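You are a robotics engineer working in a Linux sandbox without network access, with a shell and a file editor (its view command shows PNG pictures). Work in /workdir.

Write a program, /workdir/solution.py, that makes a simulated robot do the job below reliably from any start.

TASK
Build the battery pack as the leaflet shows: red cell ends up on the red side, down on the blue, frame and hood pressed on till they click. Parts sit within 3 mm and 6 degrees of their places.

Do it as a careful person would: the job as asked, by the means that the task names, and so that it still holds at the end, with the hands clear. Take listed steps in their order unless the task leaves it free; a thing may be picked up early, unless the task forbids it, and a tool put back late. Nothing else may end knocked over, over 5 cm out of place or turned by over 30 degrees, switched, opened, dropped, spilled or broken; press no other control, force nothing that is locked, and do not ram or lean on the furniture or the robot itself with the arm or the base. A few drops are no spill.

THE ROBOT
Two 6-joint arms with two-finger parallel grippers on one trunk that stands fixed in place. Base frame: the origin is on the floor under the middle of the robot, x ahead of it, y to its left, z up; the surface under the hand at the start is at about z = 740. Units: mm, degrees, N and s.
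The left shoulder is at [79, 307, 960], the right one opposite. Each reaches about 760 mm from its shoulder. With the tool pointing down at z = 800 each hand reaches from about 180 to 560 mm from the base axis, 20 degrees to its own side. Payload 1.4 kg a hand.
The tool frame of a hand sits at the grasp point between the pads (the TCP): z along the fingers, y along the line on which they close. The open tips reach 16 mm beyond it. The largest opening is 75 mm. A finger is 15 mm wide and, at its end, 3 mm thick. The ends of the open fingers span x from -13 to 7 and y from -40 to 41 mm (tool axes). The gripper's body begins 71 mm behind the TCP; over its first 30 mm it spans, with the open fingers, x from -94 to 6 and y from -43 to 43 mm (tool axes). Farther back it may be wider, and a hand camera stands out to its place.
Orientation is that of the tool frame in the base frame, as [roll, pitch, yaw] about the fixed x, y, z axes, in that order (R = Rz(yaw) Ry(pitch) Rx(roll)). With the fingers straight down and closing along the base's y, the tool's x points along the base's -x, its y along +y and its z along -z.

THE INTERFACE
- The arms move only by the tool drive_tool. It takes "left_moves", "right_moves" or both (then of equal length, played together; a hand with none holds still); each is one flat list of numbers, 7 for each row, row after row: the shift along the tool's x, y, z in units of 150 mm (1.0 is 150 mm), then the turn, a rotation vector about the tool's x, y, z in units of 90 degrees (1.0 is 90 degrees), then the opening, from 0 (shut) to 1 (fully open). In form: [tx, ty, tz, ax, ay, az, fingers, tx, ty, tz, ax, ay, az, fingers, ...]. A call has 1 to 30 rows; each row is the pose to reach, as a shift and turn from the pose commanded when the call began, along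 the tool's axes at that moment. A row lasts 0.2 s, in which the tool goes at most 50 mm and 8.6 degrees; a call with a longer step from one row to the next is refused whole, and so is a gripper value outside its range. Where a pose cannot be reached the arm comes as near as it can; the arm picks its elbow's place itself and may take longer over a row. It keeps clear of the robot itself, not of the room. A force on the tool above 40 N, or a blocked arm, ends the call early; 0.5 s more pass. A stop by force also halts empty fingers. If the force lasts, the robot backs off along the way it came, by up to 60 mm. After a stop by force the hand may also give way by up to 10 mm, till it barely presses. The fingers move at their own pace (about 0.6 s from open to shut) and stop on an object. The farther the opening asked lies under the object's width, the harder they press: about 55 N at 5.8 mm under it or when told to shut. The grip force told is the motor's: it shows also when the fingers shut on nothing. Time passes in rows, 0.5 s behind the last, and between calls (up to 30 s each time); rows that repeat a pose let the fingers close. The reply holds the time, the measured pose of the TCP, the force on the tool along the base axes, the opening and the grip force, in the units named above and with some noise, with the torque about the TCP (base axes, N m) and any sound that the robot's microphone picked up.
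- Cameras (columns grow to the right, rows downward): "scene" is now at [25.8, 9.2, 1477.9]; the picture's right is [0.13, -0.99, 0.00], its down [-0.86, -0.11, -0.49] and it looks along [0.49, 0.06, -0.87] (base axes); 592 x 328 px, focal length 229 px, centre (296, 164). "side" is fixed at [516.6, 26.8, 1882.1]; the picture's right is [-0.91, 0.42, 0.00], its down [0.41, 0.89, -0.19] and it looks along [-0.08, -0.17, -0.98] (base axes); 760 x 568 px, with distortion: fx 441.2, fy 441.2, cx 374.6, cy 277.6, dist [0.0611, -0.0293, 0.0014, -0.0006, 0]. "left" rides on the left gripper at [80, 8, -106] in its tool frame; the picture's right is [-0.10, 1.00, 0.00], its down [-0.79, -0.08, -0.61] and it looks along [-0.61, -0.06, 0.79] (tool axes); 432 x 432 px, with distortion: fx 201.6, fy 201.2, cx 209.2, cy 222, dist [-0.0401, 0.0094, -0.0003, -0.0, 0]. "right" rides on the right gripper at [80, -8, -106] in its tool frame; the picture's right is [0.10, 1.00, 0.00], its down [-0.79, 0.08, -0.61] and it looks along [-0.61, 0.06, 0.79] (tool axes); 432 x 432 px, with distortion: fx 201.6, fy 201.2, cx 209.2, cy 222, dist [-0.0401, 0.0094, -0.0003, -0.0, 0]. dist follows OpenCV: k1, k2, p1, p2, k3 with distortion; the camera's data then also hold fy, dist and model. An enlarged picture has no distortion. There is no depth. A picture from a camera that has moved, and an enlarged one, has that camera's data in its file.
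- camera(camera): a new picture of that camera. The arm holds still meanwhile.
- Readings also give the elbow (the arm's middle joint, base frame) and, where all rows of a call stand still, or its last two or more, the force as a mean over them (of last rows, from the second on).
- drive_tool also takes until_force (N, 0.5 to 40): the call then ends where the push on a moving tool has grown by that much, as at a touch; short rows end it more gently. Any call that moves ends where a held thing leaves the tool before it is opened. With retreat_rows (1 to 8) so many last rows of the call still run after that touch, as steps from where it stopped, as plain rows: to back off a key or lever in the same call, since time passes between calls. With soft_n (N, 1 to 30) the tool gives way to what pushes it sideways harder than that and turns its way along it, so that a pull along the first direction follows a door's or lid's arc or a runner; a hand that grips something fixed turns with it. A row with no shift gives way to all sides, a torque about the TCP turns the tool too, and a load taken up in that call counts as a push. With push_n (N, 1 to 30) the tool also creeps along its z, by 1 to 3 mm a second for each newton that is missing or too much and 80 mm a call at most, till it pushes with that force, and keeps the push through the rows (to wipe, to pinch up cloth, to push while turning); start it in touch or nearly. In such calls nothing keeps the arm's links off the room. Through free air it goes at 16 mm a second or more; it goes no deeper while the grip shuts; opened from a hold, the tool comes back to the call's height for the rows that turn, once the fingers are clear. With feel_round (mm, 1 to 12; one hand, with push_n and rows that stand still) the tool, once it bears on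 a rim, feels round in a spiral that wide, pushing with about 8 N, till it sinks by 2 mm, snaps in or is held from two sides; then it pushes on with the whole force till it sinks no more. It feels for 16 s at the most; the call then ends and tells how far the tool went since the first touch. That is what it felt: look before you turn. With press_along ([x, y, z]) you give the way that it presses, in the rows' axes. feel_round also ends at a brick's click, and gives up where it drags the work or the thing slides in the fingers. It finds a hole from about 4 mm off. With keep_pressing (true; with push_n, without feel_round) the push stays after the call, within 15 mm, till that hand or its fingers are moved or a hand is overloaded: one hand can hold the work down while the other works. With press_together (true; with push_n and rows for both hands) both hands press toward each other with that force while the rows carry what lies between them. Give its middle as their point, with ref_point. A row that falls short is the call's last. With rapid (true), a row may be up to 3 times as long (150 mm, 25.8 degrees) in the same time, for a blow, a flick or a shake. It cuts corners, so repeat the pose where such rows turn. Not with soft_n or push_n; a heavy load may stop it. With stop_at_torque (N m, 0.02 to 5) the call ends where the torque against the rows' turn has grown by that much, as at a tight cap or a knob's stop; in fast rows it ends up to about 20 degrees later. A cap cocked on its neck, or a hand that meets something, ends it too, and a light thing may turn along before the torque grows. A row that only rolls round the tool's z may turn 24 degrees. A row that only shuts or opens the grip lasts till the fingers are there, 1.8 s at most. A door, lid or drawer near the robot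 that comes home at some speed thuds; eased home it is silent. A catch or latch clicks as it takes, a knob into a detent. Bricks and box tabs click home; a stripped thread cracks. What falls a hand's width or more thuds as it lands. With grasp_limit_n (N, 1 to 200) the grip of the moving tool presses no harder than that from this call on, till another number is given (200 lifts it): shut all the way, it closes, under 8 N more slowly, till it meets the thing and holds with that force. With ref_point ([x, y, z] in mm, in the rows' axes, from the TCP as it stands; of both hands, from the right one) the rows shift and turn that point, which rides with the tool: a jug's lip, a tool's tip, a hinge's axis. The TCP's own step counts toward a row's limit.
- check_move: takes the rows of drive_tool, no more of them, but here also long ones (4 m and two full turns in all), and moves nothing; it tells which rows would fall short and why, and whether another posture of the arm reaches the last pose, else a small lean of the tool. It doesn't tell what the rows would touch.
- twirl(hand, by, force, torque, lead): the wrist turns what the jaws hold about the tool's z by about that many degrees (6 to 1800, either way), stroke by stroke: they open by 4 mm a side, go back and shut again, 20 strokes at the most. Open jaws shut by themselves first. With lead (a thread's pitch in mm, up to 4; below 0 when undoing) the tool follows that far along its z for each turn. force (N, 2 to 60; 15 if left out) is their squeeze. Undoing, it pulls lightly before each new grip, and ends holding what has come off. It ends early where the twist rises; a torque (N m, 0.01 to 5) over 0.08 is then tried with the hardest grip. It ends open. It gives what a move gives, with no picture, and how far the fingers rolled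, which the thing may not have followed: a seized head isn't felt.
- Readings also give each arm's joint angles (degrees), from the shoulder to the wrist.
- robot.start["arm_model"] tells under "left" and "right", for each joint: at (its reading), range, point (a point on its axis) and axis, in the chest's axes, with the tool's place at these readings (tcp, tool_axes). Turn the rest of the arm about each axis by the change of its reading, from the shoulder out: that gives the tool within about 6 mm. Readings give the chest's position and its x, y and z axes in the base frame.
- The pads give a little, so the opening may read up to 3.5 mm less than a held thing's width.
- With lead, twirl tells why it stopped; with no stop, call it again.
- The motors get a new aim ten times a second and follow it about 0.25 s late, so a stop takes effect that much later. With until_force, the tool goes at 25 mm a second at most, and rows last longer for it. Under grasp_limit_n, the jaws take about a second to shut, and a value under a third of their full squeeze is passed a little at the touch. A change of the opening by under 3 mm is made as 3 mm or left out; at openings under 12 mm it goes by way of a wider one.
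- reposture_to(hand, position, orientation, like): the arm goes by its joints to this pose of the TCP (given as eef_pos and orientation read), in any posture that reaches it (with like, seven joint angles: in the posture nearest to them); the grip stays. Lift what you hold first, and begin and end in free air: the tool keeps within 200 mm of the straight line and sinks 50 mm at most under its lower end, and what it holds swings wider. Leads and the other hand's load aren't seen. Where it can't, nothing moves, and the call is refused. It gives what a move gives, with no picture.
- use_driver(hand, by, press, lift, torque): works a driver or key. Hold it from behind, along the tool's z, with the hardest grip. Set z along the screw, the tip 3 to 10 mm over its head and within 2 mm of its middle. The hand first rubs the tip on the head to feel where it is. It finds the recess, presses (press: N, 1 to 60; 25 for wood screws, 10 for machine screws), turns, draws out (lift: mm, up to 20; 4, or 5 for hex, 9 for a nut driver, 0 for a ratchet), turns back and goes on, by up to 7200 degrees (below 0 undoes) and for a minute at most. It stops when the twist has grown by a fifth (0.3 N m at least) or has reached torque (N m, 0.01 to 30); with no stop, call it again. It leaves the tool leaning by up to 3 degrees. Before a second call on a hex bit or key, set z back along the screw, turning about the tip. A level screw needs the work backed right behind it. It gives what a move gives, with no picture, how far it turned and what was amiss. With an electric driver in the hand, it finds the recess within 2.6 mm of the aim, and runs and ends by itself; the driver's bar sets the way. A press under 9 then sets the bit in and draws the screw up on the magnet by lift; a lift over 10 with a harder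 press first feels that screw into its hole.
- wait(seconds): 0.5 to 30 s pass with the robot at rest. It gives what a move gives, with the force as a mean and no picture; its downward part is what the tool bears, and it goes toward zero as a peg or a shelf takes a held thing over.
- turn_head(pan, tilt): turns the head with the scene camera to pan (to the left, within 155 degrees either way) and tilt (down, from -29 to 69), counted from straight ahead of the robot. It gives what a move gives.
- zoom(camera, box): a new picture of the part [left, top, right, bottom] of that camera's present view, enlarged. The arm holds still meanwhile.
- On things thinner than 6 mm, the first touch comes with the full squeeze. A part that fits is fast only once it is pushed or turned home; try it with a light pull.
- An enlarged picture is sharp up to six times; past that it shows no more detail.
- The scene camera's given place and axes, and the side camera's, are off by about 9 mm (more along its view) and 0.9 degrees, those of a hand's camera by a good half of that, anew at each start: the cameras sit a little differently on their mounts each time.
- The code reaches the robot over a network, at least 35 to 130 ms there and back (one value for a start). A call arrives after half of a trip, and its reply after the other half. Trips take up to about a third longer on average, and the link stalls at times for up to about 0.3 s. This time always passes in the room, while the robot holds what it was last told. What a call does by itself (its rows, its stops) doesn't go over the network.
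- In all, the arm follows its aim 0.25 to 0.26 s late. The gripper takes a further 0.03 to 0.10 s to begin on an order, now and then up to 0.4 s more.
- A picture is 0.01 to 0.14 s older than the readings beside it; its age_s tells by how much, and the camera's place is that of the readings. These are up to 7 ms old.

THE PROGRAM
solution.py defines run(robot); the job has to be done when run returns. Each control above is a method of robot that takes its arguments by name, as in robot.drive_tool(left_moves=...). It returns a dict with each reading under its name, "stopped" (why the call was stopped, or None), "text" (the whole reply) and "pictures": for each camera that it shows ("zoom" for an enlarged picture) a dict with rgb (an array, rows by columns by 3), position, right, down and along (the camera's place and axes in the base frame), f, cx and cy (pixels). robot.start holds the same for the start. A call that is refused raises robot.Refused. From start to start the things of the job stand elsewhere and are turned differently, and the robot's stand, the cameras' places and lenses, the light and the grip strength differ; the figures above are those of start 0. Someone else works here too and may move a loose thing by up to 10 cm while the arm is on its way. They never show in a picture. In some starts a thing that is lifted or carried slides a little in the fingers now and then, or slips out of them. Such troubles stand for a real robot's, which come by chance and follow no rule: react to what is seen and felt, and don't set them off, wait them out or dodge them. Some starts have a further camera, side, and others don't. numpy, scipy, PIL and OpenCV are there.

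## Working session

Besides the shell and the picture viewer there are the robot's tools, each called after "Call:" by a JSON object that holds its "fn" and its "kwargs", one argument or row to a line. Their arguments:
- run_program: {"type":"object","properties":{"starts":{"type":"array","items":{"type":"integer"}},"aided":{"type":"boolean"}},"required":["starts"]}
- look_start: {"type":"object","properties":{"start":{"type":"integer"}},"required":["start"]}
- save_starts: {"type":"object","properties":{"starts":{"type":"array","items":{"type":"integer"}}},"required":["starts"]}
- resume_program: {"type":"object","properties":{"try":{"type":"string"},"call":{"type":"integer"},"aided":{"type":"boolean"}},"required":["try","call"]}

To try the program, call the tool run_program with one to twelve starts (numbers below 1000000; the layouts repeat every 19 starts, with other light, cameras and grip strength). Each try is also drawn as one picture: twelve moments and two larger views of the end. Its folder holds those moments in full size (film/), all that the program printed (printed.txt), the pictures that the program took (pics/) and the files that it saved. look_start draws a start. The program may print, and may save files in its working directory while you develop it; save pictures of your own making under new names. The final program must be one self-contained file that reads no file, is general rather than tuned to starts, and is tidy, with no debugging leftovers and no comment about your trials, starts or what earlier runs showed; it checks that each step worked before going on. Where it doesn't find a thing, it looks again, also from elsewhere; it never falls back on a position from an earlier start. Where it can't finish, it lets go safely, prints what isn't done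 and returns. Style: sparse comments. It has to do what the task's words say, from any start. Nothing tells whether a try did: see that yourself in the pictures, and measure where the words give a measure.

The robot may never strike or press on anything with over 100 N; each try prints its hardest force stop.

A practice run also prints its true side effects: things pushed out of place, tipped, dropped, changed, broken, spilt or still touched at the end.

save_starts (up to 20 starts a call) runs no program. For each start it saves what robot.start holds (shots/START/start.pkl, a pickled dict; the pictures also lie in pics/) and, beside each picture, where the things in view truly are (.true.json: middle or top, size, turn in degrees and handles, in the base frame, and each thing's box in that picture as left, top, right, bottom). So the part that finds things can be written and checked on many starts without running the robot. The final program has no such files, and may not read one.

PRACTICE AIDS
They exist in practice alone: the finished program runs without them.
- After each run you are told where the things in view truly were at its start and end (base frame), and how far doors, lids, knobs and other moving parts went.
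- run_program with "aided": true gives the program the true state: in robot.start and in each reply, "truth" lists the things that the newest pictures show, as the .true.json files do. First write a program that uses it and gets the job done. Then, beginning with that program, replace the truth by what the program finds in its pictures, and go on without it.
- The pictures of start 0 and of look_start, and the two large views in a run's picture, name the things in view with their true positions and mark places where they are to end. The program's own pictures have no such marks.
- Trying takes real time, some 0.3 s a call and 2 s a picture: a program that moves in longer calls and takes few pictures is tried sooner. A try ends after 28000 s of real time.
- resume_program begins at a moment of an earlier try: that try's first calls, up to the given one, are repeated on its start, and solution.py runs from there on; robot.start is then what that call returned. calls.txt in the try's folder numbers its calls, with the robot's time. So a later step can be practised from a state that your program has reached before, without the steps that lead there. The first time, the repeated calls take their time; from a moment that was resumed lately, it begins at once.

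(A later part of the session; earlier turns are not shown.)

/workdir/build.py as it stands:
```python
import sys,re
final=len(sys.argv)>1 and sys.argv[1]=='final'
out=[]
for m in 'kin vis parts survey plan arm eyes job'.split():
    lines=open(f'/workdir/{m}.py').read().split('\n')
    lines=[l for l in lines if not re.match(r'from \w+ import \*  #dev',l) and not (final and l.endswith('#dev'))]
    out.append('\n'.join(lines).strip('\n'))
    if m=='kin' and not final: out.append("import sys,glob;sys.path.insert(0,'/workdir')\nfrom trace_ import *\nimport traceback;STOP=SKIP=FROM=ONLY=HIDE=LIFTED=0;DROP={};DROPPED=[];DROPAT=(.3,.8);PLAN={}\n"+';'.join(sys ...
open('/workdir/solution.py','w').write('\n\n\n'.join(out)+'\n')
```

```bash
cd /workdir && for m in kin vis parts survey plan arm eyes job; do diff -q $m.py old/v053/$m.py; done; python3 build.py final; python3 lint.py; wc solution.py
```

```text
attrs never read set()
1173 131                     stops = [(Ts[ok], None), (shift(0, 0, 40) @ Ts[ok], None), ((Ts[ok] + ends[ok]) / 2, thing), (ends[ok], thing)]
dev words []
  2267  15059 113234 solution.py
```

```bash
cd /workdir && cat job.py
```

```text
from eyes import *  #dev

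WITHIN = dict(plus=1.1, minus=1.1, frame=.9, red=.7, blue=.7, board=.9, hood=.8)
# Where the fingertips press on a part: height over its underside, and their opening.
PRESSES = dict(plus=(70, 6), minus=(70, 6), frame=(12, 23), red=(8, 70), blue=(8, 70), board=(18.8, 3), hood=(83, 60))
SNAPPING = ('frame', 'hood')
PATIENCE = 18


def force_drop(job, hop, seat):  #dev
    arm, rng = hop.arm, np.random.default_rng(int(abs(job.base.T[0, 3] * 1000)) + len(job.todo))  #dev
    goal = (job.base.T @ shift(0, 0, HEIGHTS[arm.held.kind][0] - HEIGHTS[arm.held.kind][2]) @ inv(job.base.T) if hop.final else shift(0, 0, LIFT)) @ hop.target @ arm.hold  #dev
    path = job.path(arm, goal); k = max(2, int(len(path) * rng.uniform(*DROPAT)))  #dev
    qs = path[:k] - arm.offset; step = max(1, len(qs) // 8); arm.sweep(path[:max(1, k - 3 * step)])  #dev
    log('FORCED DROP at', arm.tcp[:3, 3])  #dev
    arm.drive(list(qs[max(1, k - 3 * step)::step]) + [qs[-1]] * 2, arm.width + 9); arm.width = 0  #dev
    raise Trouble('forced drop')  #dev
class Job(Workplace):
    def __init__(self, robot):
        super().__init__(robot)
        self.heard, self.misses, self.lifted = 0, 0, False

    def servo(self, arm, goal, point, look, within, height, turn, tries=4):
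        """Look and correct till the tool's point stands within so many mm of its place in goal()."""
        error = np.zeros(3)
        for attempt in range(tries + 1):
            look()
            before, error = error, apply(goal(), point()) - apply(arm.tcp, point())
            twisted = norm(untwist(inv(arm.tcp) @ goal())[3:])
            log('   servo', error, twisted)  #dev
            if norm(error[:2]) < within * (1 + .1 * attempt) and abs(error[2]) < 1.3 * height and twisted < 1.7 * turn:
                return
            if attempt >= 2 and norm(error) > 8 and error @ before > 32:
                raise Trouble('something is in the way of the %s hand' % arm.name)
            if attempt < tries:
                arm.nudge(goal(), point(), height, turn)

    def check_hold(self, arm):
        if not any(self.observe(arm, [arm.held], doubt)[0] for doubt in (6, 16)) and arm.hop.final:
            raise Trouble('the %s does not sit in the fingers' % NAMES[arm.held.kind])

    def gone(self, thing):
        if thing.rough is not None:
            self.refuted.append(Thing(thing.kind, thing.rough))
            self.refuted += [self.refuted[-1].reversed()] if thing.kind in CELLS else []
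        return Trouble('the %s is not where it was' % NAMES[thing.kind])

    def inspect(self, first, thing):
        """Look at a thing on the bench from some way off, with whichever arm can."""
        for arm in (first, self.other(first)):
            T = self.overlook(arm, thing.centre)
            if T is not None:
                self.travel(arm, T, 75)
                if thing.kind == 'hood':
                    self.find_handle(arm, thing)
                if not self.observe(arm, [thing], 18)[0]:
                    raise self.gone(thing)
                return

    def take(self, thing, hop):
        arm = hop.arm
        log('TAKE', thing.kind, arm.name, 'final' if hop.final else 'tow' if hop.tow else 'stage', 'q', ik(arm.foot, hop.source @ hop.grip)[0], 'cost', hop.cost, now)  #dev
        turn = inv(thing.T) @ hop.source
        inspected = thing.kind == 'hood' and thing.rough is None

        def goal(up, out=1):
            return shift(0, 0, up) @ thing.T @ turn @ shift(*hop.entry * out) @ hop.grip

        def look(doubt=3):
            if not any(self.observe(arm, [thing], within)[0] for within in (doubt, 2 * doubt + 3)):
                if not inspected or doubt > 9 and arm.has_in_view(thing):
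                    raise self.gone(thing)
        self.travel(arm, goal(LIFT), hop.gap)
        look(12 if inspected else 18)
        for up in (LIFT, 22, 0) if hop.entry.any() else (22,):
            arm.glide(goal(up), 6)
            self.servo(arm, lambda: goal(up), lambda: PAD[1], look, *((4, 6, 3) if up == LIFT else (2, 3, 1.5)))
        arm.hop = hop
        arm.glide(goal(0, 0), 4)
        self.servo(arm, lambda: goal(0, 0), lambda: PAD[1], lambda: self.observe(arm, [thing], 3),
                   1.4, .7 if thing.kind == 'frame' else 1.3, 1.2)
        thing.T = hop.source = thing.T @ turn
        arm.hold = inv(thing.T) @ arm.tcp
        arm.set_fingers(0)
        log('  gripped', arm.width, hop.width)  #dev
        if not -min(4, hop.width * .45) < arm.width - hop.width + 1 < 4 + 2 * hop.tow:
            raise Trouble('the fingers missed the %s' % NAMES[thing.kind])
        arm.held, arm.hold, arm.gripped = thing, drooped(arm.hold) if hop.tow else inv(thing.T) @ arm.tcp, arm.width
        self.forget(HOLD, (2, 2, 2, 2, 3, 2))
        self.lifted = True
        arm.rise(LIFT)
        if not hop.tow:
            self.check_hold(arm)

    def stroke(self, thing, arm, T, way):
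        """Move a part that no grip can take with a stroke of the shut fingers."""
        log('TAKE', thing.kind, arm.name, 'rake', 'q', ik(arm.foot, T)[0], apply(inv(thing.T) @ T, (5.3, 0, 16)), now)  #dev
        T = inv(thing.T) @ T

        def goal(up):
            return shift(0, 0, up) @ thing.T @ T
        self.travel(arm, goal(40), 0)
        if not self.observe(arm, [thing], 18)[0] and thing.kind in FLAT and self.misses < 4:
            self.misses += 1
            raise self.gone(thing)
        self.misses = 0
        for up in (16, 3):
            arm.glide(goal(up), 4)
            self.servo(arm, lambda: goal(up), lambda: PAD[1], lambda: self.observe(arm, [thing], 3), 1.5, 2, 1.5)
        for share in (0, 1):
            arm.glide(shift(*way * share) @ goal(0), 3, free=False, press=1.5)
        arm.rise(40)
        self.survey()

    def watch(self, arm, height):
        """Bring the arm to where its camera sees the top of the pack; gives the arm, or None."""
        T = self.beside(arm, self.vantage, apply(self.base.T, (0, 0, height)))
        if T is None:
            return None
        if norm(T[:3, 3] - arm.tcp[:3, 3]) > 40:
            self.move(arm, T, 75)
            log('WATCH', inv(self.base.T) @ arm.tcp @ arm.mount[:, 3], arm.q)  #dev
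        return arm if self.observe(arm, [self.base], 14)[0] else None

    def look_at_pack(self, arm, watcher, doubt=3):
        base, held = self.observe(arm, [self.base, arm.held], doubt) if arm.held.kind != 'hood' else (False, False)
        if not held:
            self.check_hold(arm)
        if watcher:
            watched, held = self.observe(watcher, [self.base, arm.held], doubt)
            if watched and not (held or arm.held.kind in CELLS or self.observe(watcher, [arm.held], 16)[0]):
                raise Trouble('the %s does not sit in the fingers' % NAMES[arm.held.kind])
            base = base or watched
        if not base:
            if doubt > 14:
                raise Trouble('the base is not seen')
            self.look_at_pack(arm, watcher, 20)

    def let_go(self, arm, opening):
        hop, arm.held, arm.hop = arm.hop, None, None
        arm.set_fingers(opening)
        if hop.entry.any():
            arm.glide(arm.tcp @ shift(*hop.grip[:3, :3].T @ hop.entry), 4, free=False)
        arm.rise(30)

    def set_down(self, arm, target):
        thing = arm.held
        if arm.hop.tow:
            return self.end_tow(arm, target)
        self.travel(arm, shift(0, 0, LIFT) @ target @ arm.hold)
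        if arm.hold is not arm.hop.grip:
            self.observe(arm, [thing], 8)
        arm.glide(shift(0, 0, 8) @ target @ arm.hold, 6)
        arm.glide(shift(0, 0, -3) @ target @ arm.hold, 2, free=False)
        arm.push(1, inv(arm.hold)[:3, 3])
        self.carry_on()
        log('  down', untwist(inv(target) @ thing.T), arm.width)  #dev
        thing.T = shift(*(thing.T - target)[:2, 3], 0) @ target
        self.let_go(arm, arm.hop.gap)
        if thing.kind != 'hood':
            self.observe(arm, [thing], 10)

    def end_tow(self, arm, target):
        """The hood hangs askew: ease the grip when its low edge touches, and lay it down."""
        T = target @ arm.hop.grip
        low = apply(T @ inv(arm.hold), grid(*arm.held.shape.boxes[-1].T))[:, 2].min()
        self.travel(arm, shift(0, 0, LIFT) @ T)
        arm.glide(shift(0, 0, np.clip(TABLE - low - 4, 0, 30)) @ T, 4, free=False)
        arm.held.T, arm.held = target, None
        arm.set_fingers(arm.width + 6)
        arm.glide(T, 3, free=False)
        self.let_go(arm, arm.hop.gap)

    def engaged(self, arm):
        """Whether the held part has entered the pack's guides. Drawn out again, it might lift the base with it."""
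        (_, mouth, release), seat = HEIGHTS[arm.held.kind], self.todo[0][1]
        place = (inv(self.base.T) @ arm.tcp @ inv(arm.hold))[:3, 3]
        return place[2] < release + min((mouth - release) * .55, 8) and norm(place[:2] - seat[:2, 3]) < 8

    def release(self, arm):
        self.loose.remove(arm.held)
        self.placed.append(arm.held)
        self.let_go(arm, arm.width + 8)

    def insert(self, thing, hop, seat):
        arm, (hover, mouth, release) = hop.arm, HEIGHTS[thing.kind]
        within_pack = inv(self.base.T) @ hop.target
        cell = thing.kind in CELLS
        aside = np.array([np.sign(seat[0, 3]) * 2.5 * cell, 0])

        def goal(z, off):
            return self.base.T @ shift(*off, z - release) @ within_pack @ arm.hold

        def point():
            return inv(arm.hold)[:3, 3]

        def height():
            return apply(inv(self.base.T) @ arm.tcp, point())[2]

        def poised(off):
            return shift(*arm.downhill(point())[0] * -np.clip(height() - mouth, 2.5, 4.5)) @ goal(mouth, off)

        def look(doubt=3):
            self.look_at_pack(arm, watcher, doubt)

        def is_in():
            look()
            log('  inserted', untwist(inv(self.base.T @ within_pack) @ thing.T), arm.force)  #dev
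            return self.engaged(arm)
        drift = arm.bias - arm.trusted
        if norm(jacobian(arm.reach(goal(hover, aside))[0])[:3] @ drift[:6] + drift[6:]) > 10:
            self.distrust(arm)
        log('INSERT', thing.kind, 'q', ik(arm.foot, goal(mouth, aside))[0], now)  #dev
        self.travel(arm, goal(hover, aside))
        self.seating, self.heard = thing, self.clicks()
        watcher = None if cell else self.watch(self.other(arm), mouth)
        look(14)
        last = goal(release, (0, 0))[None]
        if arm.reach(last)[1][0] < 2 or self.clearance(arm, last, np.array([arm.width + 4]), thing, False)[0] < -2.5:
            raise Trouble('the %s has shifted too far in the fingers' % NAMES[thing.kind])
        for z in (hover - 3, mouth + 11) if hover - mouth > 20 else ():
            arm.glide(goal(z, aside), 5, free=z > mouth + 11)
            self.servo(arm, lambda: goal(z, aside), point, look, 1.8, 2.5, .8, 0 if cell and z < hover - 3 else 3)
        for off in ((0, 0), (0, 0), (.7, 0), (-.7, 0), (0, .7), (0, -.7)):
            arm.glide(poised(off), 3)
            self.servo(arm, lambda: poised(off), point, look, WITHIN[thing.kind], 1.2, .6, 7)
            arm.sink(point(), height() - mouth + 3)
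            log('  sunk', height() - mouth)  #dev
            if mouth - release > 10:
                arm.glide(goal(release, off), 3, free=False)
            for force in (1, 2.5):
                if height() > release + 2:
                    arm.push(force, point())
            if is_in():
                self.release(arm)
                return self.settle(arm if cell or not watcher else watcher)
            arm.glide(goal(mouth + 7, off), 4, free=False)
            watcher = watcher or self.watch(self.other(arm), mouth + 30)
            look(6)
        raise Trouble('the %s does not go in' % NAMES[thing.kind])

    def misfit(self, arm, thing, seat):
        """Pose of a part against its seat, or None if it is not seen there."""
        thing.T, most = self.base.T @ seat, HEIGHTS[thing.kind][1] - seat[2, 3] + 2
        view = arm.look(self.frame_points([self.base, thing], 8))
        self.locate(arm, view, self.base, 5)
        seen, quality, _ = self.find(arm, view, thing, 2.5, [[shift(0, 0, z) @ thing.T for z in np.arange(0, most, 2.5)]])
        n = snap('seated', view, [(thing.shape, seen, self.occluders(arm, view, thing))])  #dev
        error = untwist(inv(thing.T) @ view.cam @ seen)
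        log('  seated', n, thing.kind, quality, error)  #dev
        least = .55 if thing.kind in CELLS else .42 if thing.kind == 'hood' else .5
        return error if quality > least and norm(error[:2]) < 6.5 and norm(error[3:]) < 6 else None

    def lies_askew(self, arm, thing, seat):
        """Look for a part on top of the pack, off its seat."""
        middle, proud = shift(*thing.middle), HEIGHTS[thing.kind][1] - seat[2, 3]
        choices = [[self.base.T @ shift(0, 0, z) @ seat @ middle @ pose(rz(yaw) @ tipped) @ inv(middle)]
                   for tipped in (rx(0), rx(12), rx(-12), ry(15), ry(-15)) for z in np.arange(proud, 0, -30)
                   for yaw in ((0,) if thing.kind in CELLS else (0, 12, -12, 24, -24, 36, -36))]
        thing.T = choices[0][0]
        view = arm.look(self.frame_points([self.base, thing], 20))
        seen, quality, _ = self.find(arm, view, thing, 24, choices)
        thing.T, thing.rough = view.cam @ seen, None
        log('  askew', snap('askew', view, [(thing.shape, seen, self.occluders(arm, view, thing))]), quality, untwist(inv(self.base.T @ seat) @ thing.T))  #dev
        core = apply(thing.T, (0, 0, 81 if thing.kind == 'hood' else 4))
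        apart = all(t.shape.distance(apply(inv(t.T), core)) > -1.5 for t in [self.base] + self.placed if t is not thing)
        return apart and quality > (.52 if thing.kind == 'hood' else .6)

    def press(self, thing, proud, forces):
        """Press on a part with the fingertips, with these forces in turn till it clicks; gives the arm that did it."""
        top, width = PRESSES[thing.kind]
        yaw = np.arctan2(self.base.T[1, 0], self.base.T[0, 0]) / DEG
        swings = range(-60, 61, 10) if thing.kind in CELLS else (0,) if thing.kind in BARS else (-10, 0, 10)
        cost, arm, T = self.fingertips(thing, apply(thing.T, (0, 0, top + proud)), yaw + np.array(swings), width)
        if np.isinf(cost):
            raise Trouble('no hand reaches the %s to press it' % NAMES[thing.kind])
        T = inv(self.base.T) @ T

        def goal(up):
            return self.base.T @ shift(0, 0, up) @ T

        def look(doubt=3):
            self.observe(arm, [self.base], doubt)
        log('PRESS', thing.kind, arm.name, ik(arm.foot, goal(0))[0], now)  #dev
        thing.T = shift(0, 0, proud) @ thing.T
        self.travel(arm, goal(25), width)
        look(8)
        arm.glide(goal(6), 4)
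        self.servo(arm, lambda: goal(6), lambda: PAD[1], look, 2, 2.5, 1.5, 3)
        arm.glide(goal(0), 3, free=False)
        for force in forces:
            if self.clicks() == self.heard:
                try:
                    arm.push(force, PAD[1])
                except Trouble:
                    break
        arm.rise(27)
        return arm

    def clicks(self):
        return sum(arm.clicks for arm in self.arms)

    def settle(self, eye):
        """Press the part that was let go over the pack home where it needs that, and see that it sits."""
        thing, seat = self.seating, self.todo[0][1]
        for attempt in range(5):
            error = self.misfit(eye, thing, seat)
            if error is None:
                break
            snapped = self.clicks() > self.heard or attempt > 2 and error[2] < .8
            if abs(error[2]) < 1.8 and (snapped or thing.kind not in SNAPPING):
                if thing.kind in CELLS or thing.kind == 'frame':
                    self.base.shape = self.base.shape.joined(thing.shape, seat[:3, 3])
                    self.placed.remove(thing)
                self.seating = None
                self.todo.pop(0)
                return
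            if attempt == 4:
                break
            forces = (2, 18, 25) if attempt == 0 else (2, 25 + 3.5 * attempt)
            eye = self.press(thing, max(error[2], 0), forces if thing.kind in SNAPPING and error[2] < 6 else (3 + 2 * attempt,))
            if thing.kind not in CELLS:
                eye = self.watch(self.other(eye), HEIGHTS[thing.kind][1]) or self.watch(eye, HEIGHTS[thing.kind][1]) or eye
        raise Trouble('the %s does not sit in its place' % NAMES[thing.kind])

    def choose(self, kind, seat):
        """The part to fetch next and its first carry."""
        if not any(t.kind == kind for t in self.loose):
            self.search_by_hand(kind)
        things = [t for t in self.loose if t.kind == kind]
        if not things:
            raise Trouble('the %s is not seen' % NAMES[kind])
        for depth, self.daring in ((0, 0), (2, 0), (2, 3.5)):
            hops = [(t, self.plan(t, seat, depth)) for t in things]
            hops = [(t, hop) for t, hop in hops if hop]
            if hops:
                return min(hops, key=lambda c: c[1].cost + 1.5 * c[1].arm.parked)
        return things[0], None

    def choose_stroke(self, thing, hop):
        """The stroke that a part needs before it can be taken, or None."""
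        stroke, height = None, underside(thing.kind, thing.T) - TABLE
        if thing.kind in FLAT and lean(thing.T) < 15 and height < 6:
            stroke = None if hop and hop.arm.reach(hop.source @ hop.grip)[0][2] > 40 else self.raking(thing)
        elif thing.kind == 'hood' and not hop and lean(thing.T) > 45 and abs(thing.T[2, 0]) < .8:
            stroke = self.toppling(thing)
        stuck = (not hop or self.misses > 3) and height < 30 and (thing.kind not in CELLS or lean(thing.T) > 45)
        return stroke or stuck and self.shoving(thing) or None

    def step(self):
        """One carry toward the next seat."""
        kind, seat = self.todo[0]
        thing, hop = self.choose(kind, seat)
        if thing.rough is not None and (kind == 'hood' or not hop):
            self.inspect(hop.arm if hop else self.arms[int(thing.T[1, 3] < 0)], thing)
            thing, hop = self.choose(kind, seat)
        stroke = self.choose_stroke(thing, hop)
        if stroke:
            return self.stroke(thing, *stroke)
        if not hop:
            raise Trouble('no grip reaches the %s' % NAMES[kind])
        self.misses += 1
        self.take(thing, hop)
        self.misses = 0
        if DROP.get(kind, 0) > 0 and not hop.tow and len(self.todo) not in DROPPED:  #dev
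            DROP[kind] -= 1; DROPPED.append(len(self.todo)); force_drop(self, hop, seat)  #dev
        if hop.final:
            self.insert(thing, hop, seat)
        else:
            self.set_down(hop.arm, hop.target)
            if kind == 'hood':
                self.survey()

    def withdraw(self):
        """Lift the hands clear, put down what they hold, and park them."""
        for arm in self.arms:
            if arm.held and arm.width < .5 * arm.gripped:
                self.loose.remove(arm.held)
                self.placed += [arm.held] if self.seating else []
                arm.held = None
            if arm.held and self.seating and self.engaged(arm):
                self.release(arm)
            elif arm.hop and not arm.held:
                self.let_go(arm, arm.hop.gap)
            elif self.base and not arm.parked and arm.tcp[2, 3] < TABLE + 190:
                arm.rise(35)
        for arm in sorted(self.arms, key=lambda each: not each.held):
            if arm.held:
                self.seating = None
                self.set_down(arm, self.way_down(arm))
            self.park(arm)

    def regroup(self):
        """From any state: hands out of the way, and a fresh look at everything."""
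        self.withdraw()
        self.survey()
        if not self.base:
            raise Trouble('the base is not seen')
        for arm in self.arms:
            if not (arm.calibrated and self.sighted):
                self.calibrate(arm)
        if not self.sighted:
            raise Trouble('the hand cameras do not see the base')
        self.placed, self.seating = [t for t in self.placed if t is not self.seating], None
        if self.lifted and self.missing(self.todo[0][0]):
            self.search_pack(*self.todo[0])

    def search_pack(self, kind, seat):
        """A part that the bench does not show may be in its seat, or lie on the pack and have to be taken up again."""
        thing = self.seating = Thing(kind, self.base.T @ seat)
        self.placed.append(thing)
        for eye in sorted(self.arms, key=lambda arm: -arm.side * self.base.T[1, 3]):
            if self.watch(eye, HEIGHTS[kind][1]):
                error = self.misfit(eye, thing, seat)
                if error is not None and (error[2] < 4 or kind in CELLS or self.setbacks < 2):
                    return self.settle(eye)
                if self.lies_askew(eye, thing, seat):
                    self.loose.append(thing)
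                    break
            thing.T = self.base.T @ seat
            self.park(eye)
        self.placed.remove(thing)
        self.seating = None

    def build(self):
        skipped, self.todo = self.todo[:SKIP], self.todo[SKIP:]  #dev
        if FROM:  #dev
            S = Survey(View(stitch(*pickle.load(open('/workdir/runs/%s/survey0.pkl' % FROM, 'rb')))))  #dev
            self.bench_map = S.bench; self.base, self.walls, self.bench = S.find_base(), S.walls, cv2.convexHull(S.xy[S.bench].astype(np.float32))  #dev
        for kind, seat in skipped:  #dev
            if kind in CELLS or kind == 'frame': self.base.shape = self.base.shape.joined(SHAPES[kind], seat[:3, 3])  #dev
            else: self.placed.append(Thing(kind, self.base.T @ seat))  #dev
        self.lifted, self.setbacks = bool(LIFTED), LIFTED  #dev
        if ONLY: self.todo.sort(key=lambda s: s[0] not in ONLY)  #dev
        lost, moves = True, 0
        while self.todo and moves < PATIENCE:
            left = len(self.todo)
            if left <= STOP: break  #dev
            try:
                if lost:
                    self.regroup()
                lost = False
                if len(self.todo) == left:
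                    self.step()
                if ONLY and self.missing(ONLY[0]) is False and 'stage' in open('log.txt').read(): break  #dev
            except Exception as trouble:
                print('Setback:', trouble)
                log('TROUBLE', trouble, now, '' if isinstance(trouble, Trouble) else traceback.format_exc())  #dev
                lost, self.setbacks = True, self.setbacks + 1
                for arm in self.arms:
                    arm.shunned += [] if arm.parked else [arm.tcp]
                if ONLY and self.setbacks > 4: break  #dev
            moves += 1
            if len(self.todo) < left:
                moves, self.setbacks, self.refuted, self.lifted = 0, 0, [], False
                for arm in self.arms:
                    arm.shunned = []
        for _ in range(3):
            try:
                self.withdraw()
                break
            except Exception as trouble:
                print('Setback:', trouble)
        log('END', len(self.todo), now, time.time() - T0)  #dev
        print('Not done: ' + ', '.join(NAMES[kind] for kind, _ in self.todo) if self.todo else 'The pack is built.')


def run(robot):
    Job(robot).build()
```

```bash
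cd /workdir && cat arm.py
```

```text
from plan import *  #dev
from trace_ import *  #dev

PLAY = np.array([.3, .5, .5, .6, .35, .3])  # degrees by which a joint trails its command
WEIGHTS = dict(plus=.68, minus=.68, frame=.3, red=.3, blue=.3, board=.2, hood=1.2)


class Trouble(Exception):
    """A step went wrong and has to be begun again."""


class Arm:
    """One arm. Its joints and its foot truly lie off from the readings by a bias that the pictures teach."""

    def __init__(self, robot, name):
        self.robot, self.name, self.side = robot, name, 1 if name == 'left' else -1
        self.origin = np.array([60, 300 * self.side, 960.])
        self.bias, self.trusted, self.lead = np.zeros(9), np.zeros(9), np.array([-PLAY, PLAY])
        self.held, self.hold, self.hop, self.gripped, self.clicks = None, None, None, 0, 0
        self.note(robot.start)
        self.aim, self.opening, self.unsure, self.seen_at, self.shunned = self.q, 75., True, self.q, []
        if name not in robot.start.get('pictures', {}): robot.start.setdefault('pictures', {}).update(robot.camera(camera=name)['pictures'])  #dev
        self.lens = robot.start['pictures'][name]
        self.mount = inv(self.tcp) @ camera_pose(self.lens)
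        self.hand, self.calibrated, self.parked = Hand(self.mount), False, False

    def note(self, reply):
        turn = Rotation.from_euler('xyz', reply[self.name + '_orientation'], degrees=True)
        self.q = ik(self.origin, pose(turn.as_matrix(), reply[self.name + '_eef_pos']))[0]
        self.width = reply[self.name + '_width']
        self.force = np.array(reply.get(self.name + '_mean force', reply[self.name + '_ft_force']))  #dev
        self.reply = reply

    @property
    def offset(self):
        return self.bias[:6]

    @property
    def foot(self):
        return self.origin + self.bias[6:]

    @property
    def tcp(self):
        return fk(self.foot, self.q + self.offset)

    def azimuth(self, point):
        return np.arctan2(point[1] - self.foot[1], point[0] - self.foot[0]) / DEG

    def reach(self, T):
        q, room = ik(self.foot, T)
        read = q - self.offset
        bend = np.maximum(read[..., 2] - 13.76, 0) * DEG
        return q, np.minimum(np.minimum(room, 516 * (1 - np.cos(bend / 2)) + 3),
                             2 * np.minimum(read - JOINT_LOW, JOINT_HIGH - read).min(-1))

    def jump(self, q):
        """Go by the joints, which also settles where the arm is commanded to be."""
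        T = fk(self.origin, q)
        angles = Rotation.from_matrix(T[:3, :3]).as_euler('xyz', degrees=True)
        self.note(self.robot.reposture_to(hand=self.name, position=T[:3, 3].tolist(), orientation=angles.tolist(),
                                          like=list(self.reply[self.name + '_joint angles'])))
        self.aim, self.unsure = q, False

    def drive(self, aims, opening=None):
        """Command these joint angles, one row each."""
        self.opening = self.opening if opening is None else float(np.clip(opening, 0, 75))
        pending, calls, last = list(aims)[::-1], [], self.aim
        while pending:
            step = untwist(inv(fk(0, last)) @ fk(0, pending[-1]))
            if norm(step[:3]) > 47 or norm(step[3:]) > 7.6:
                pending.append((last + pending[-1]) / 2)
                continue
            if not calls or len(calls[-1]) == 30 or norm(calls[-1][-1][1][3:]) > 82:
                calls.append([])
                back = inv(fk(0, last))
            last = pending.pop()
            calls[-1].append((last, untwist(back @ fk(0, last))))
        for rows in calls:
            moves = [np.r_[move / ((150,) * 3 + (90,) * 3), self.opening / 75] for _, move in rows]
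            self.note(self.robot.drive_tool(**{self.name + '_moves': np.concatenate(moves).tolist()}))
            self.aim, self.parked = rows[-1][0], False
            self.clicks += bool(re.search('heard:.*(snap|click)', self.reply['text']))
            extra(self.reply)  #dev
            if self.reply['stopped'] or re.search('out of reach|leant', self.reply['text']):
                self.aim, self.unsure = self.q, True
                raise Trouble('the %s arm %s' % (self.name, 'was stopped' if self.reply['stopped'] else 'fell short'))

    def give(self, force, point, q=None):
        """How far the command must lie beyond the joints for the tool's point to push with that force."""
        return jacobian(self.q + self.offset if q is None else q, point)[:3].T @ force / STIFFNESS

    def follow(self, qs, opening=None, free=True, press=0):
        """Move through these true postures, leading each joint by its play, and bear down with so many newtons."""
        sag = self.give((0, 0, -press), PAD[1], qs[-1])
        if self.held:
            sag = self.give((0, 0, WEIGHTS[self.held.kind]), apply(inv(self.hold), self.held.middle), qs[-1])
        qs = np.array(qs) - self.offset
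        still = np.abs(qs - self.q).max(0) < .05
        lead, last, aims = np.clip(self.aim - self.q - sag, *self.lead), self.q, []
        lead[2:4] = self.lead[:, 2:4].mean(0)
        for q in qs:
            moving = (np.abs(q - last) > .004) & ~still
            lead = np.where(moving, np.where(q > last, self.lead[1], self.lead[0]), lead)
            aims.append(np.where(still, self.q, q) + lead + sag)
            last = q
        before = self.q
        self.drive(aims + aims[-1:], opening)
        lag = self.aim - self.q - sag
        self.unsure |= free and bool((np.abs(lag - lead)[~still] > 1.3).any())
        if free and not self.unsure:
            for way, known in zip((-1, 1), self.lead):
                sure = (lead == known) & ~still
                known[sure] += ((lag - known) * np.where(np.abs(self.q - before) < .1, .7, .3))[sure]
                known[:] = way * np.clip(way * known, -.3, 1.5)
        log('    mv', self.name[0], 'dq', last - before, 'err', self.q - last, 'lag', lag, level=2)  #dev
        log('    LAG', self.side, *(self.q), *np.sign(lead - self.lead.mean(0)) * ~still, *lag, *(last - before), int(free), int(bool(self.held)))  #dev

    def glide(self, T, pace=8, **how):
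        """Straight to T, gently at both ends; pace is in mm or twice degrees for a row."""
        start = self.tcp
        step = untwist(inv(start) @ T)
        t = np.linspace(0, 1, 4 + int(1.5 * max(norm(step[:3]), 2 * norm(step[3:])) / pace))[1:]
        qs, room = ik(self.foot, np.array([start @ twist(step * k) for k in t * t * (3 - 2 * t)]))
        if room.min() < -3:
            raise Trouble('a pose is out of the reach of the %s arm' % self.name)
        self.follow(qs, **how)

    def rise(self, up):
        """Straight up or, at full stretch, up and toward the shoulder."""
        inward = (self.foot - self.tcp[:3, 3]) * (1, 1, 0)
        for back in (0, .3, .6, 1.2):
            T = shift(*(inward * back / norm(inward) + (0, 0, 1)) * up) @ self.tcp
            if self.reach(T)[1] > min(self.reach(self.tcp)[1] - .5, 2):
                return self.glide(T, 5.5, free=False)

    def sweep(self, qs, opening=None):
        """Along a planned path, gently at both ends."""
        qs = np.r_[[self.q + self.offset], qs]
        Ts = np.array([fk(0, q) for q in qs])
        far = np.maximum(norm(np.diff(Ts[:, :3, 3], axis=0)), 5 * np.abs(np.diff(qs, axis=0)).max(1))
        far = np.r_[0, np.cumsum(far)]
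        t = np.linspace(0, 1, 5 + int(far[-1] / (18 if self.held else 24)))[1:]
        at = far[-1] * t * t * (3 - 2 * t)
        self.follow(np.array([np.interp(at, far, joint) for joint in qs.T]).T, opening)

    def nudge(self, T, point, height, turn):
        """Bring a point of the tool to its place in T with as few joints as the leeway in height and turn allows."""
        q = self.q + self.offset
        now, goal = self.tcp @ shift(*point), T @ shift(*point)
        wanted = np.r_[goal[:3, 3] - now[:3, 3], now[:3, :3] @ untwist(inv(now) @ goal)[3:]]
        leeway = np.array([.25, .25, height, turn, turn, turn])
        J = jacobian(q, point) / leeway[:, None]
        for joints in ([4, 5], [2, 4, 5], [1, 2, 4, 5], [1, 2, 3, 4, 5], [0, 1, 2, 4, 5], [0, 1, 2, 3, 4, 5]):
            step = np.zeros(6)
            step[joints] = np.linalg.lstsq(J[:, joints], wanted / leeway, rcond=1e-4)[0]
            if np.abs(J @ step - wanted / leeway).max() < 1:
                break
        if np.abs(step).max() > 4:
            return self.glide(T, 4)
        self.follow([q + step * k for k in (.1, .4, .8, 1)])

    def downhill(self, point):
        """Shift of a point of the tool for each mm that the shoulder alone lowers it, and the degrees that takes."""
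        way = jacobian(self.q + self.offset, point)[:3, 1]
        return way / -way[2], 1 / -way[2]

    def sink(self, point, depth):
        """Lower a point with the shoulder alone, as the wrist sticks and jumps."""
        step = np.eye(6)[1] * self.downhill(point)[1] * depth
        self.follow([self.q + self.offset + step * k for k in np.linspace(0, 1, 6)[1:]], free=False)

    def push(self, force, point):
        """Press down with a point of the tool, beyond the joints' play, and ease off again."""
        per_newton = self.give((.08 * (force > 8), 0, -1), point)
        play = np.where(per_newton > 0, self.lead[1], self.lead[0]) * np.minimum(np.abs(per_newton) / .15, 1)
        ramp = np.r_[force * np.array([.1, .3, .55, .8, 1, 1, 1, 1]), np.minimum(force, (force * .6, force * .3, 1))]
        start = apply(self.tcp, point)  #dev
        self.drive([self.q + play + per_newton * f for f in ramp])
        self.drive([self.q] * 2)
        log('    push', force, 'moved', apply(self.tcp, point) - start, 'clicks', self.clicks)  #dev

    def set_fingers(self, opening):
        self.drive([self.aim] * 4, opening)

    def enlarged(self, box):
        return self.robot.zoom(camera=self.name, box=[float(v) for v in box])['pictures']['zoom']

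    def zoom(self, box):
        view = View(self.enlarged(box))
        view.cam = self.tcp @ self.mount
        return view

    def wide_view(self):
        size = min(self.lens['rgb'].shape[:2]) - 12
        steps = np.linspace(6, size - 144, 3)
        tiles = [self.enlarged((x, y, x + 150, y + 150)) for x in steps for y in steps]
        view = View(stitch(self.enlarged((6, 6, size + 6, size + 6)), tiles))
        view.cam = self.tcp @ self.mount
        pickle.dump(view.rgb, open('wide%d.pkl' % len(glob.glob('wide*')), 'wb')); snap('wide', view, [])  #dev
        return view

    def pixels(self, points):
        X = apply(inv(self.tcp @ self.mount), points)
        return X[:, :2] / np.maximum(X[:, 2:], 20) * self.lens['f'] + (self.lens['cx'], self.lens['cy'])

    def has_in_view(self, thing):
        uv = self.pixels(apply(thing.T, thing.shape.corners()))
        return ((uv > 0) & (uv < self.lens['rgb'].shape[1::-1])).all(1).mean() > .7

    def look(self, points):
        """An enlarged picture that holds these points of the room."""
        uv, size = self.pixels(points), np.array(self.lens['rgb'].shape[1::-1])
        lo, hi = np.clip(uv.min(0), 0, size), np.clip(uv.max(0), 0, size)
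        side = np.clip((hi - lo).max() + 8, 76, size.min() - 60)
        corner = np.clip((lo + hi - side) / 2, 0, size - side)
        return self.zoom(np.r_[corner, corner + side])

    def find_mount(self):
        """Where the camera truly sits, from how it sees the fingers."""
        self.set_fingers(55)
        centre = np.array([self.lens['cx'], self.lens['cy']])
        view = self.zoom(np.r_[centre - (75, 55), centre + (75, 95)])
        shape, T = finger_outline(self.width), inv(self.mount)
        guess = slide(view, shape, [shift(0, 0, z) @ T for z in range(-18, 19, 3)], 70)
        T, quality, _ = refine(view, shape, guess, (6, 6, 6, .5, .5, .5), reach=(8, 5, 3, 3), prior=T)
        log('mount', self.name, untwist(self.mount @ T), quality)  #dev
        snap('mount', view, [(shape, T)])  #dev
        if quality > .55:
            self.mount, self.calibrated = inv(T), True
            self.hand = Hand(self.mount)
        return self.calibrated
```

```bash
cd /workdir && grep -n "rake" runs/053_start163/log.txt | head; grep -n -A60 -m1 "rake" runs/053_start163/log.txt | grep -v LAG | cut -c1-220
```

```text
1150:TAKE red right rake q [ 4.95 81.01 40.95  4.07 -2.23 43.38] [ -2.18 -39.06   9.67] [674.5]
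1206:TAKE red right rake q [ 3.62 85.38 34.06  6.61 -2.96 57.85] [ -1.61 -38.89  10.14] [746.3]
1265:TAKE red right rake q [ 3.53 78.21 48.75 -0.91 -3.08 57.76] [ -1.58 -38.88  10.15] [807.6]
1302:TAKE red right rake q [ 4.82 72.93 56.17 -3.07 -2.4  43.25] [ -2.01 -31.21   9.94] [842.6]
1337:TAKE red right rake q [  5.09  63.75  72.97 -10.68  -2.4   43.25] [ -1.98 -39.44  10.04] [895.0]
1150:TAKE red right rake q [ 4.95 81.01 40.95  4.07 -2.23 43.38] [ -2.18 -39.06   9.67] [674.5]
1151-    mv l dq [106.99 -50.98  19.17  36.46 -30.67 -32.16] err [-0.06  0.35 -0.08 -0.09  0.27  0.41] lag [ 0.25 -1.01  0.21  0.52 -0.58 -0.72]
1153-    mv r dq [-14.04  21.58 -18.28  -8.87  -9.49  37.67] err [ 0.12  0.11 -1.69  1.38  0.33 -0.05] lag [ 0.04  0.68  1.06 -1.    0.19  0.31]
1155-    mv r dq [-0.05 -0.37  2.24 -1.68 -0.28  0.1 ] err [-0.01 -0.55  0.85 -0.64  0.16 -0.06] lag [-0.07 -0.24 -0.6   0.   -0.43  0.32]
1157-  see 239 r red q 0.76 moved [ 4.55 12.56 -0.79  0.36 -0.16  0.06]
1158-      chi 0.64
1159-      offset [  0.54  -0.19   0.82  -5.78   0.96   0.7  -23.92  -4.95   6.36] at [ 786.74 -209.28  740.21] left [ 0.04  0.23 -0.09  0.36 -0.11  0.01]
1160-    mv r dq [ -0.51  10.82 -16.23   5.77  -0.6   -0.32] err [ 0.05  3.67 -2.35  2.42 -0.13  0.11] lag [-0.12 -2.88  1.72 -2.04 -0.19 -0.38]
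1162-  see 240 r red q 0.18 moved [-0.77  0.83  3.33  1.76 -0.27  0.  ]
1163-   servo [12.57 -0.12 34.22] 3.76
1164-    mv r dq [ 0.   -2.66 -0.37  0.    0.31 -0.22] err [-0.03  0.71 -2.76  1.21  0.32 -0.04] lag [-0.04 -1.33  2.13 -1.24  0.2  -0.22]
1166-  see 241 r red q 0.02 moved [ 0.11 -0.29 -0.9  -0.1   0.02  0.07]
1167-   servo [-3.24  1.13 -8.57] 0.53
1168-    mv r dq [ 0.    0.5   0.34  0.   -0.43  0.04] err [ 0.01 -2.47  5.57 -3.94  0.08 -0.17] lag [-0.05  3.26 -5.57  3.91 -0.4  -0.09]
1170-  see 242 r red q 0.03 moved [ 0.95 -0.44  0.1   0.08  0.22 -0.07]
1171-   servo [-0.18  0.28 -0.47] 0.35
1172-    mv r dq [-0.03  2.4  -1.88 -0.39 -0.15  0.28] err [ 0.04  0.32 -0.41 -0.62  0.1  -0.23] lag [-0.06  0.47 -0.22  0.18 -0.42  0.53]
1174-  see 243 r red q 0.30 moved [-1.55  6.34 -1.56  0.06  1.58  0.27]
1175-   servo [-2.27 -0.27 -1.06] 0.77
1176-    mv r dq [ 0.   -0.75  1.35  0.    0.08  0.24] err [-0.02 -0.52 -0.72  0.18  0.35 -0.1 ] lag [-0.05 -0.1   0.72 -0.21  0.17  0.4 ]
1178-  see 244 r red q 0.33 moved [-1.09  4.47 -1.98  0.1   0.1  -0.21]
1179-   servo [ -4.31   1.04 -10.99] 1.28
1180-    mv r dq [ 0.    0.61  0.49  0.   -0.41  0.09] err [ 0.14  0.85 -0.05  0.15  0.09  0.04] lag [-0.18 -0.06  0.04 -0.18 -0.4   0.26]
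1182-  see 245 r red q 0.16 moved [-2.11  1.75 -1.93  0.13 -0.49 -0.04]
1183-   servo [ 3.74 -1.15 10.36] 0.89
1184-    mv r dq [ 0.   -0.88  0.01  0.    0.44 -0.06] err [-0.07  2.62 -6.15  3.67  0.33 -0.17] lag [-0.   -3.24  5.83 -3.7   0.19 -0.1 ]
1186-  see 246 r red q 0.13 moved [-1.02  2.89  0.01  0.21 -1.58  0.43]
1187-   servo [-2.27  1.85 -2.66] 0.94
1188-    mv r dq [ 0.    0.    0.46  0.   -0.66 -0.1 ] err [ 0.03 -2.16  3.11 -2.01 -0.01 -0.05] lag [-0.03  1.54 -3.11  1.97 -0.3  -0.21]
1190-  see 247 r red q 0.18 moved [-3.76  0.55  2.81  0.9   1.47  0.34]
1191-   servo [-2.57 -0.54 -8.51] 0.64
1192-  TEXT 711.10 stopped in row 7 (right hand): the force on the tool passed its limit at 40 N (the readings are from after the stop); the commanded pose is now the measured one
1193-TROUBLE the right arm was stopped [711.1] 
1194-    mv r dq [ 0.   -4.21  0.59  3.62  0.    0.  ] err [ 0.06  2.03 -2.85  2.75  0.13 -0.01] lag [-0.06 -2.65  2.22 -2.37 -0.13  0.01]
1196-    mv r dq [-89.5  -93.54  54.59  58.18   2.7  -42.93] err [ 0.13 -0.37 -0.17 -0.3   0.75  0.01] lag [-0.2  -0.25  0.17  0.69 -0.22 -0.27]
1198-  distrust left [-0.01  0.   -0.    0.    0.    0.   -0.03  0.07  0.  ] False
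1199-  distrust right [ 0.03 -0.06  0.    0.08  0.    0.04  0.04 -0.03 -0.12] False
1200-  truth 1 []
1201-survey [('holder', [480, 190, 752], 0), ('hood', [509, -408, 773], 90), ('board', [492, -59, 750], 0), ('red', [766, -204, 764], 12)]
1202-    mv r dq [ 93.32  56.46 -20.15 -15.44  -0.6    0.56] err [-0.09  0.67 -0.99  0.25 -0.38  0.16] lag [ 0.25  0.12  0.36 -0.7   0.06  0.14]
1204-  see 248 r red q 0.68 moved [  1.68  24.61 -11.75   5.35   6.04   3.97]
1205-  PROPPED
1206-TAKE red right rake q [ 3.62 85.38 34.06  6.61 -2.96 57.85] [ -1.61 -38.89  10.14] [746.3]
1207-    mv r dq [ -4.72  32.81 -22.1  -49.59  -2.72  57.16] err [ 0.14 -0.49 -0.76 -0.41  0.11 -0.17] lag [-0.25  1.08  0.42 -0.11 -0.32  0.42]
1209-  see 249 r red q 0.75 moved [ 1.66  5.81  5.38  6.38 -0.9  -1.17]
1210-      chi 91.51
```

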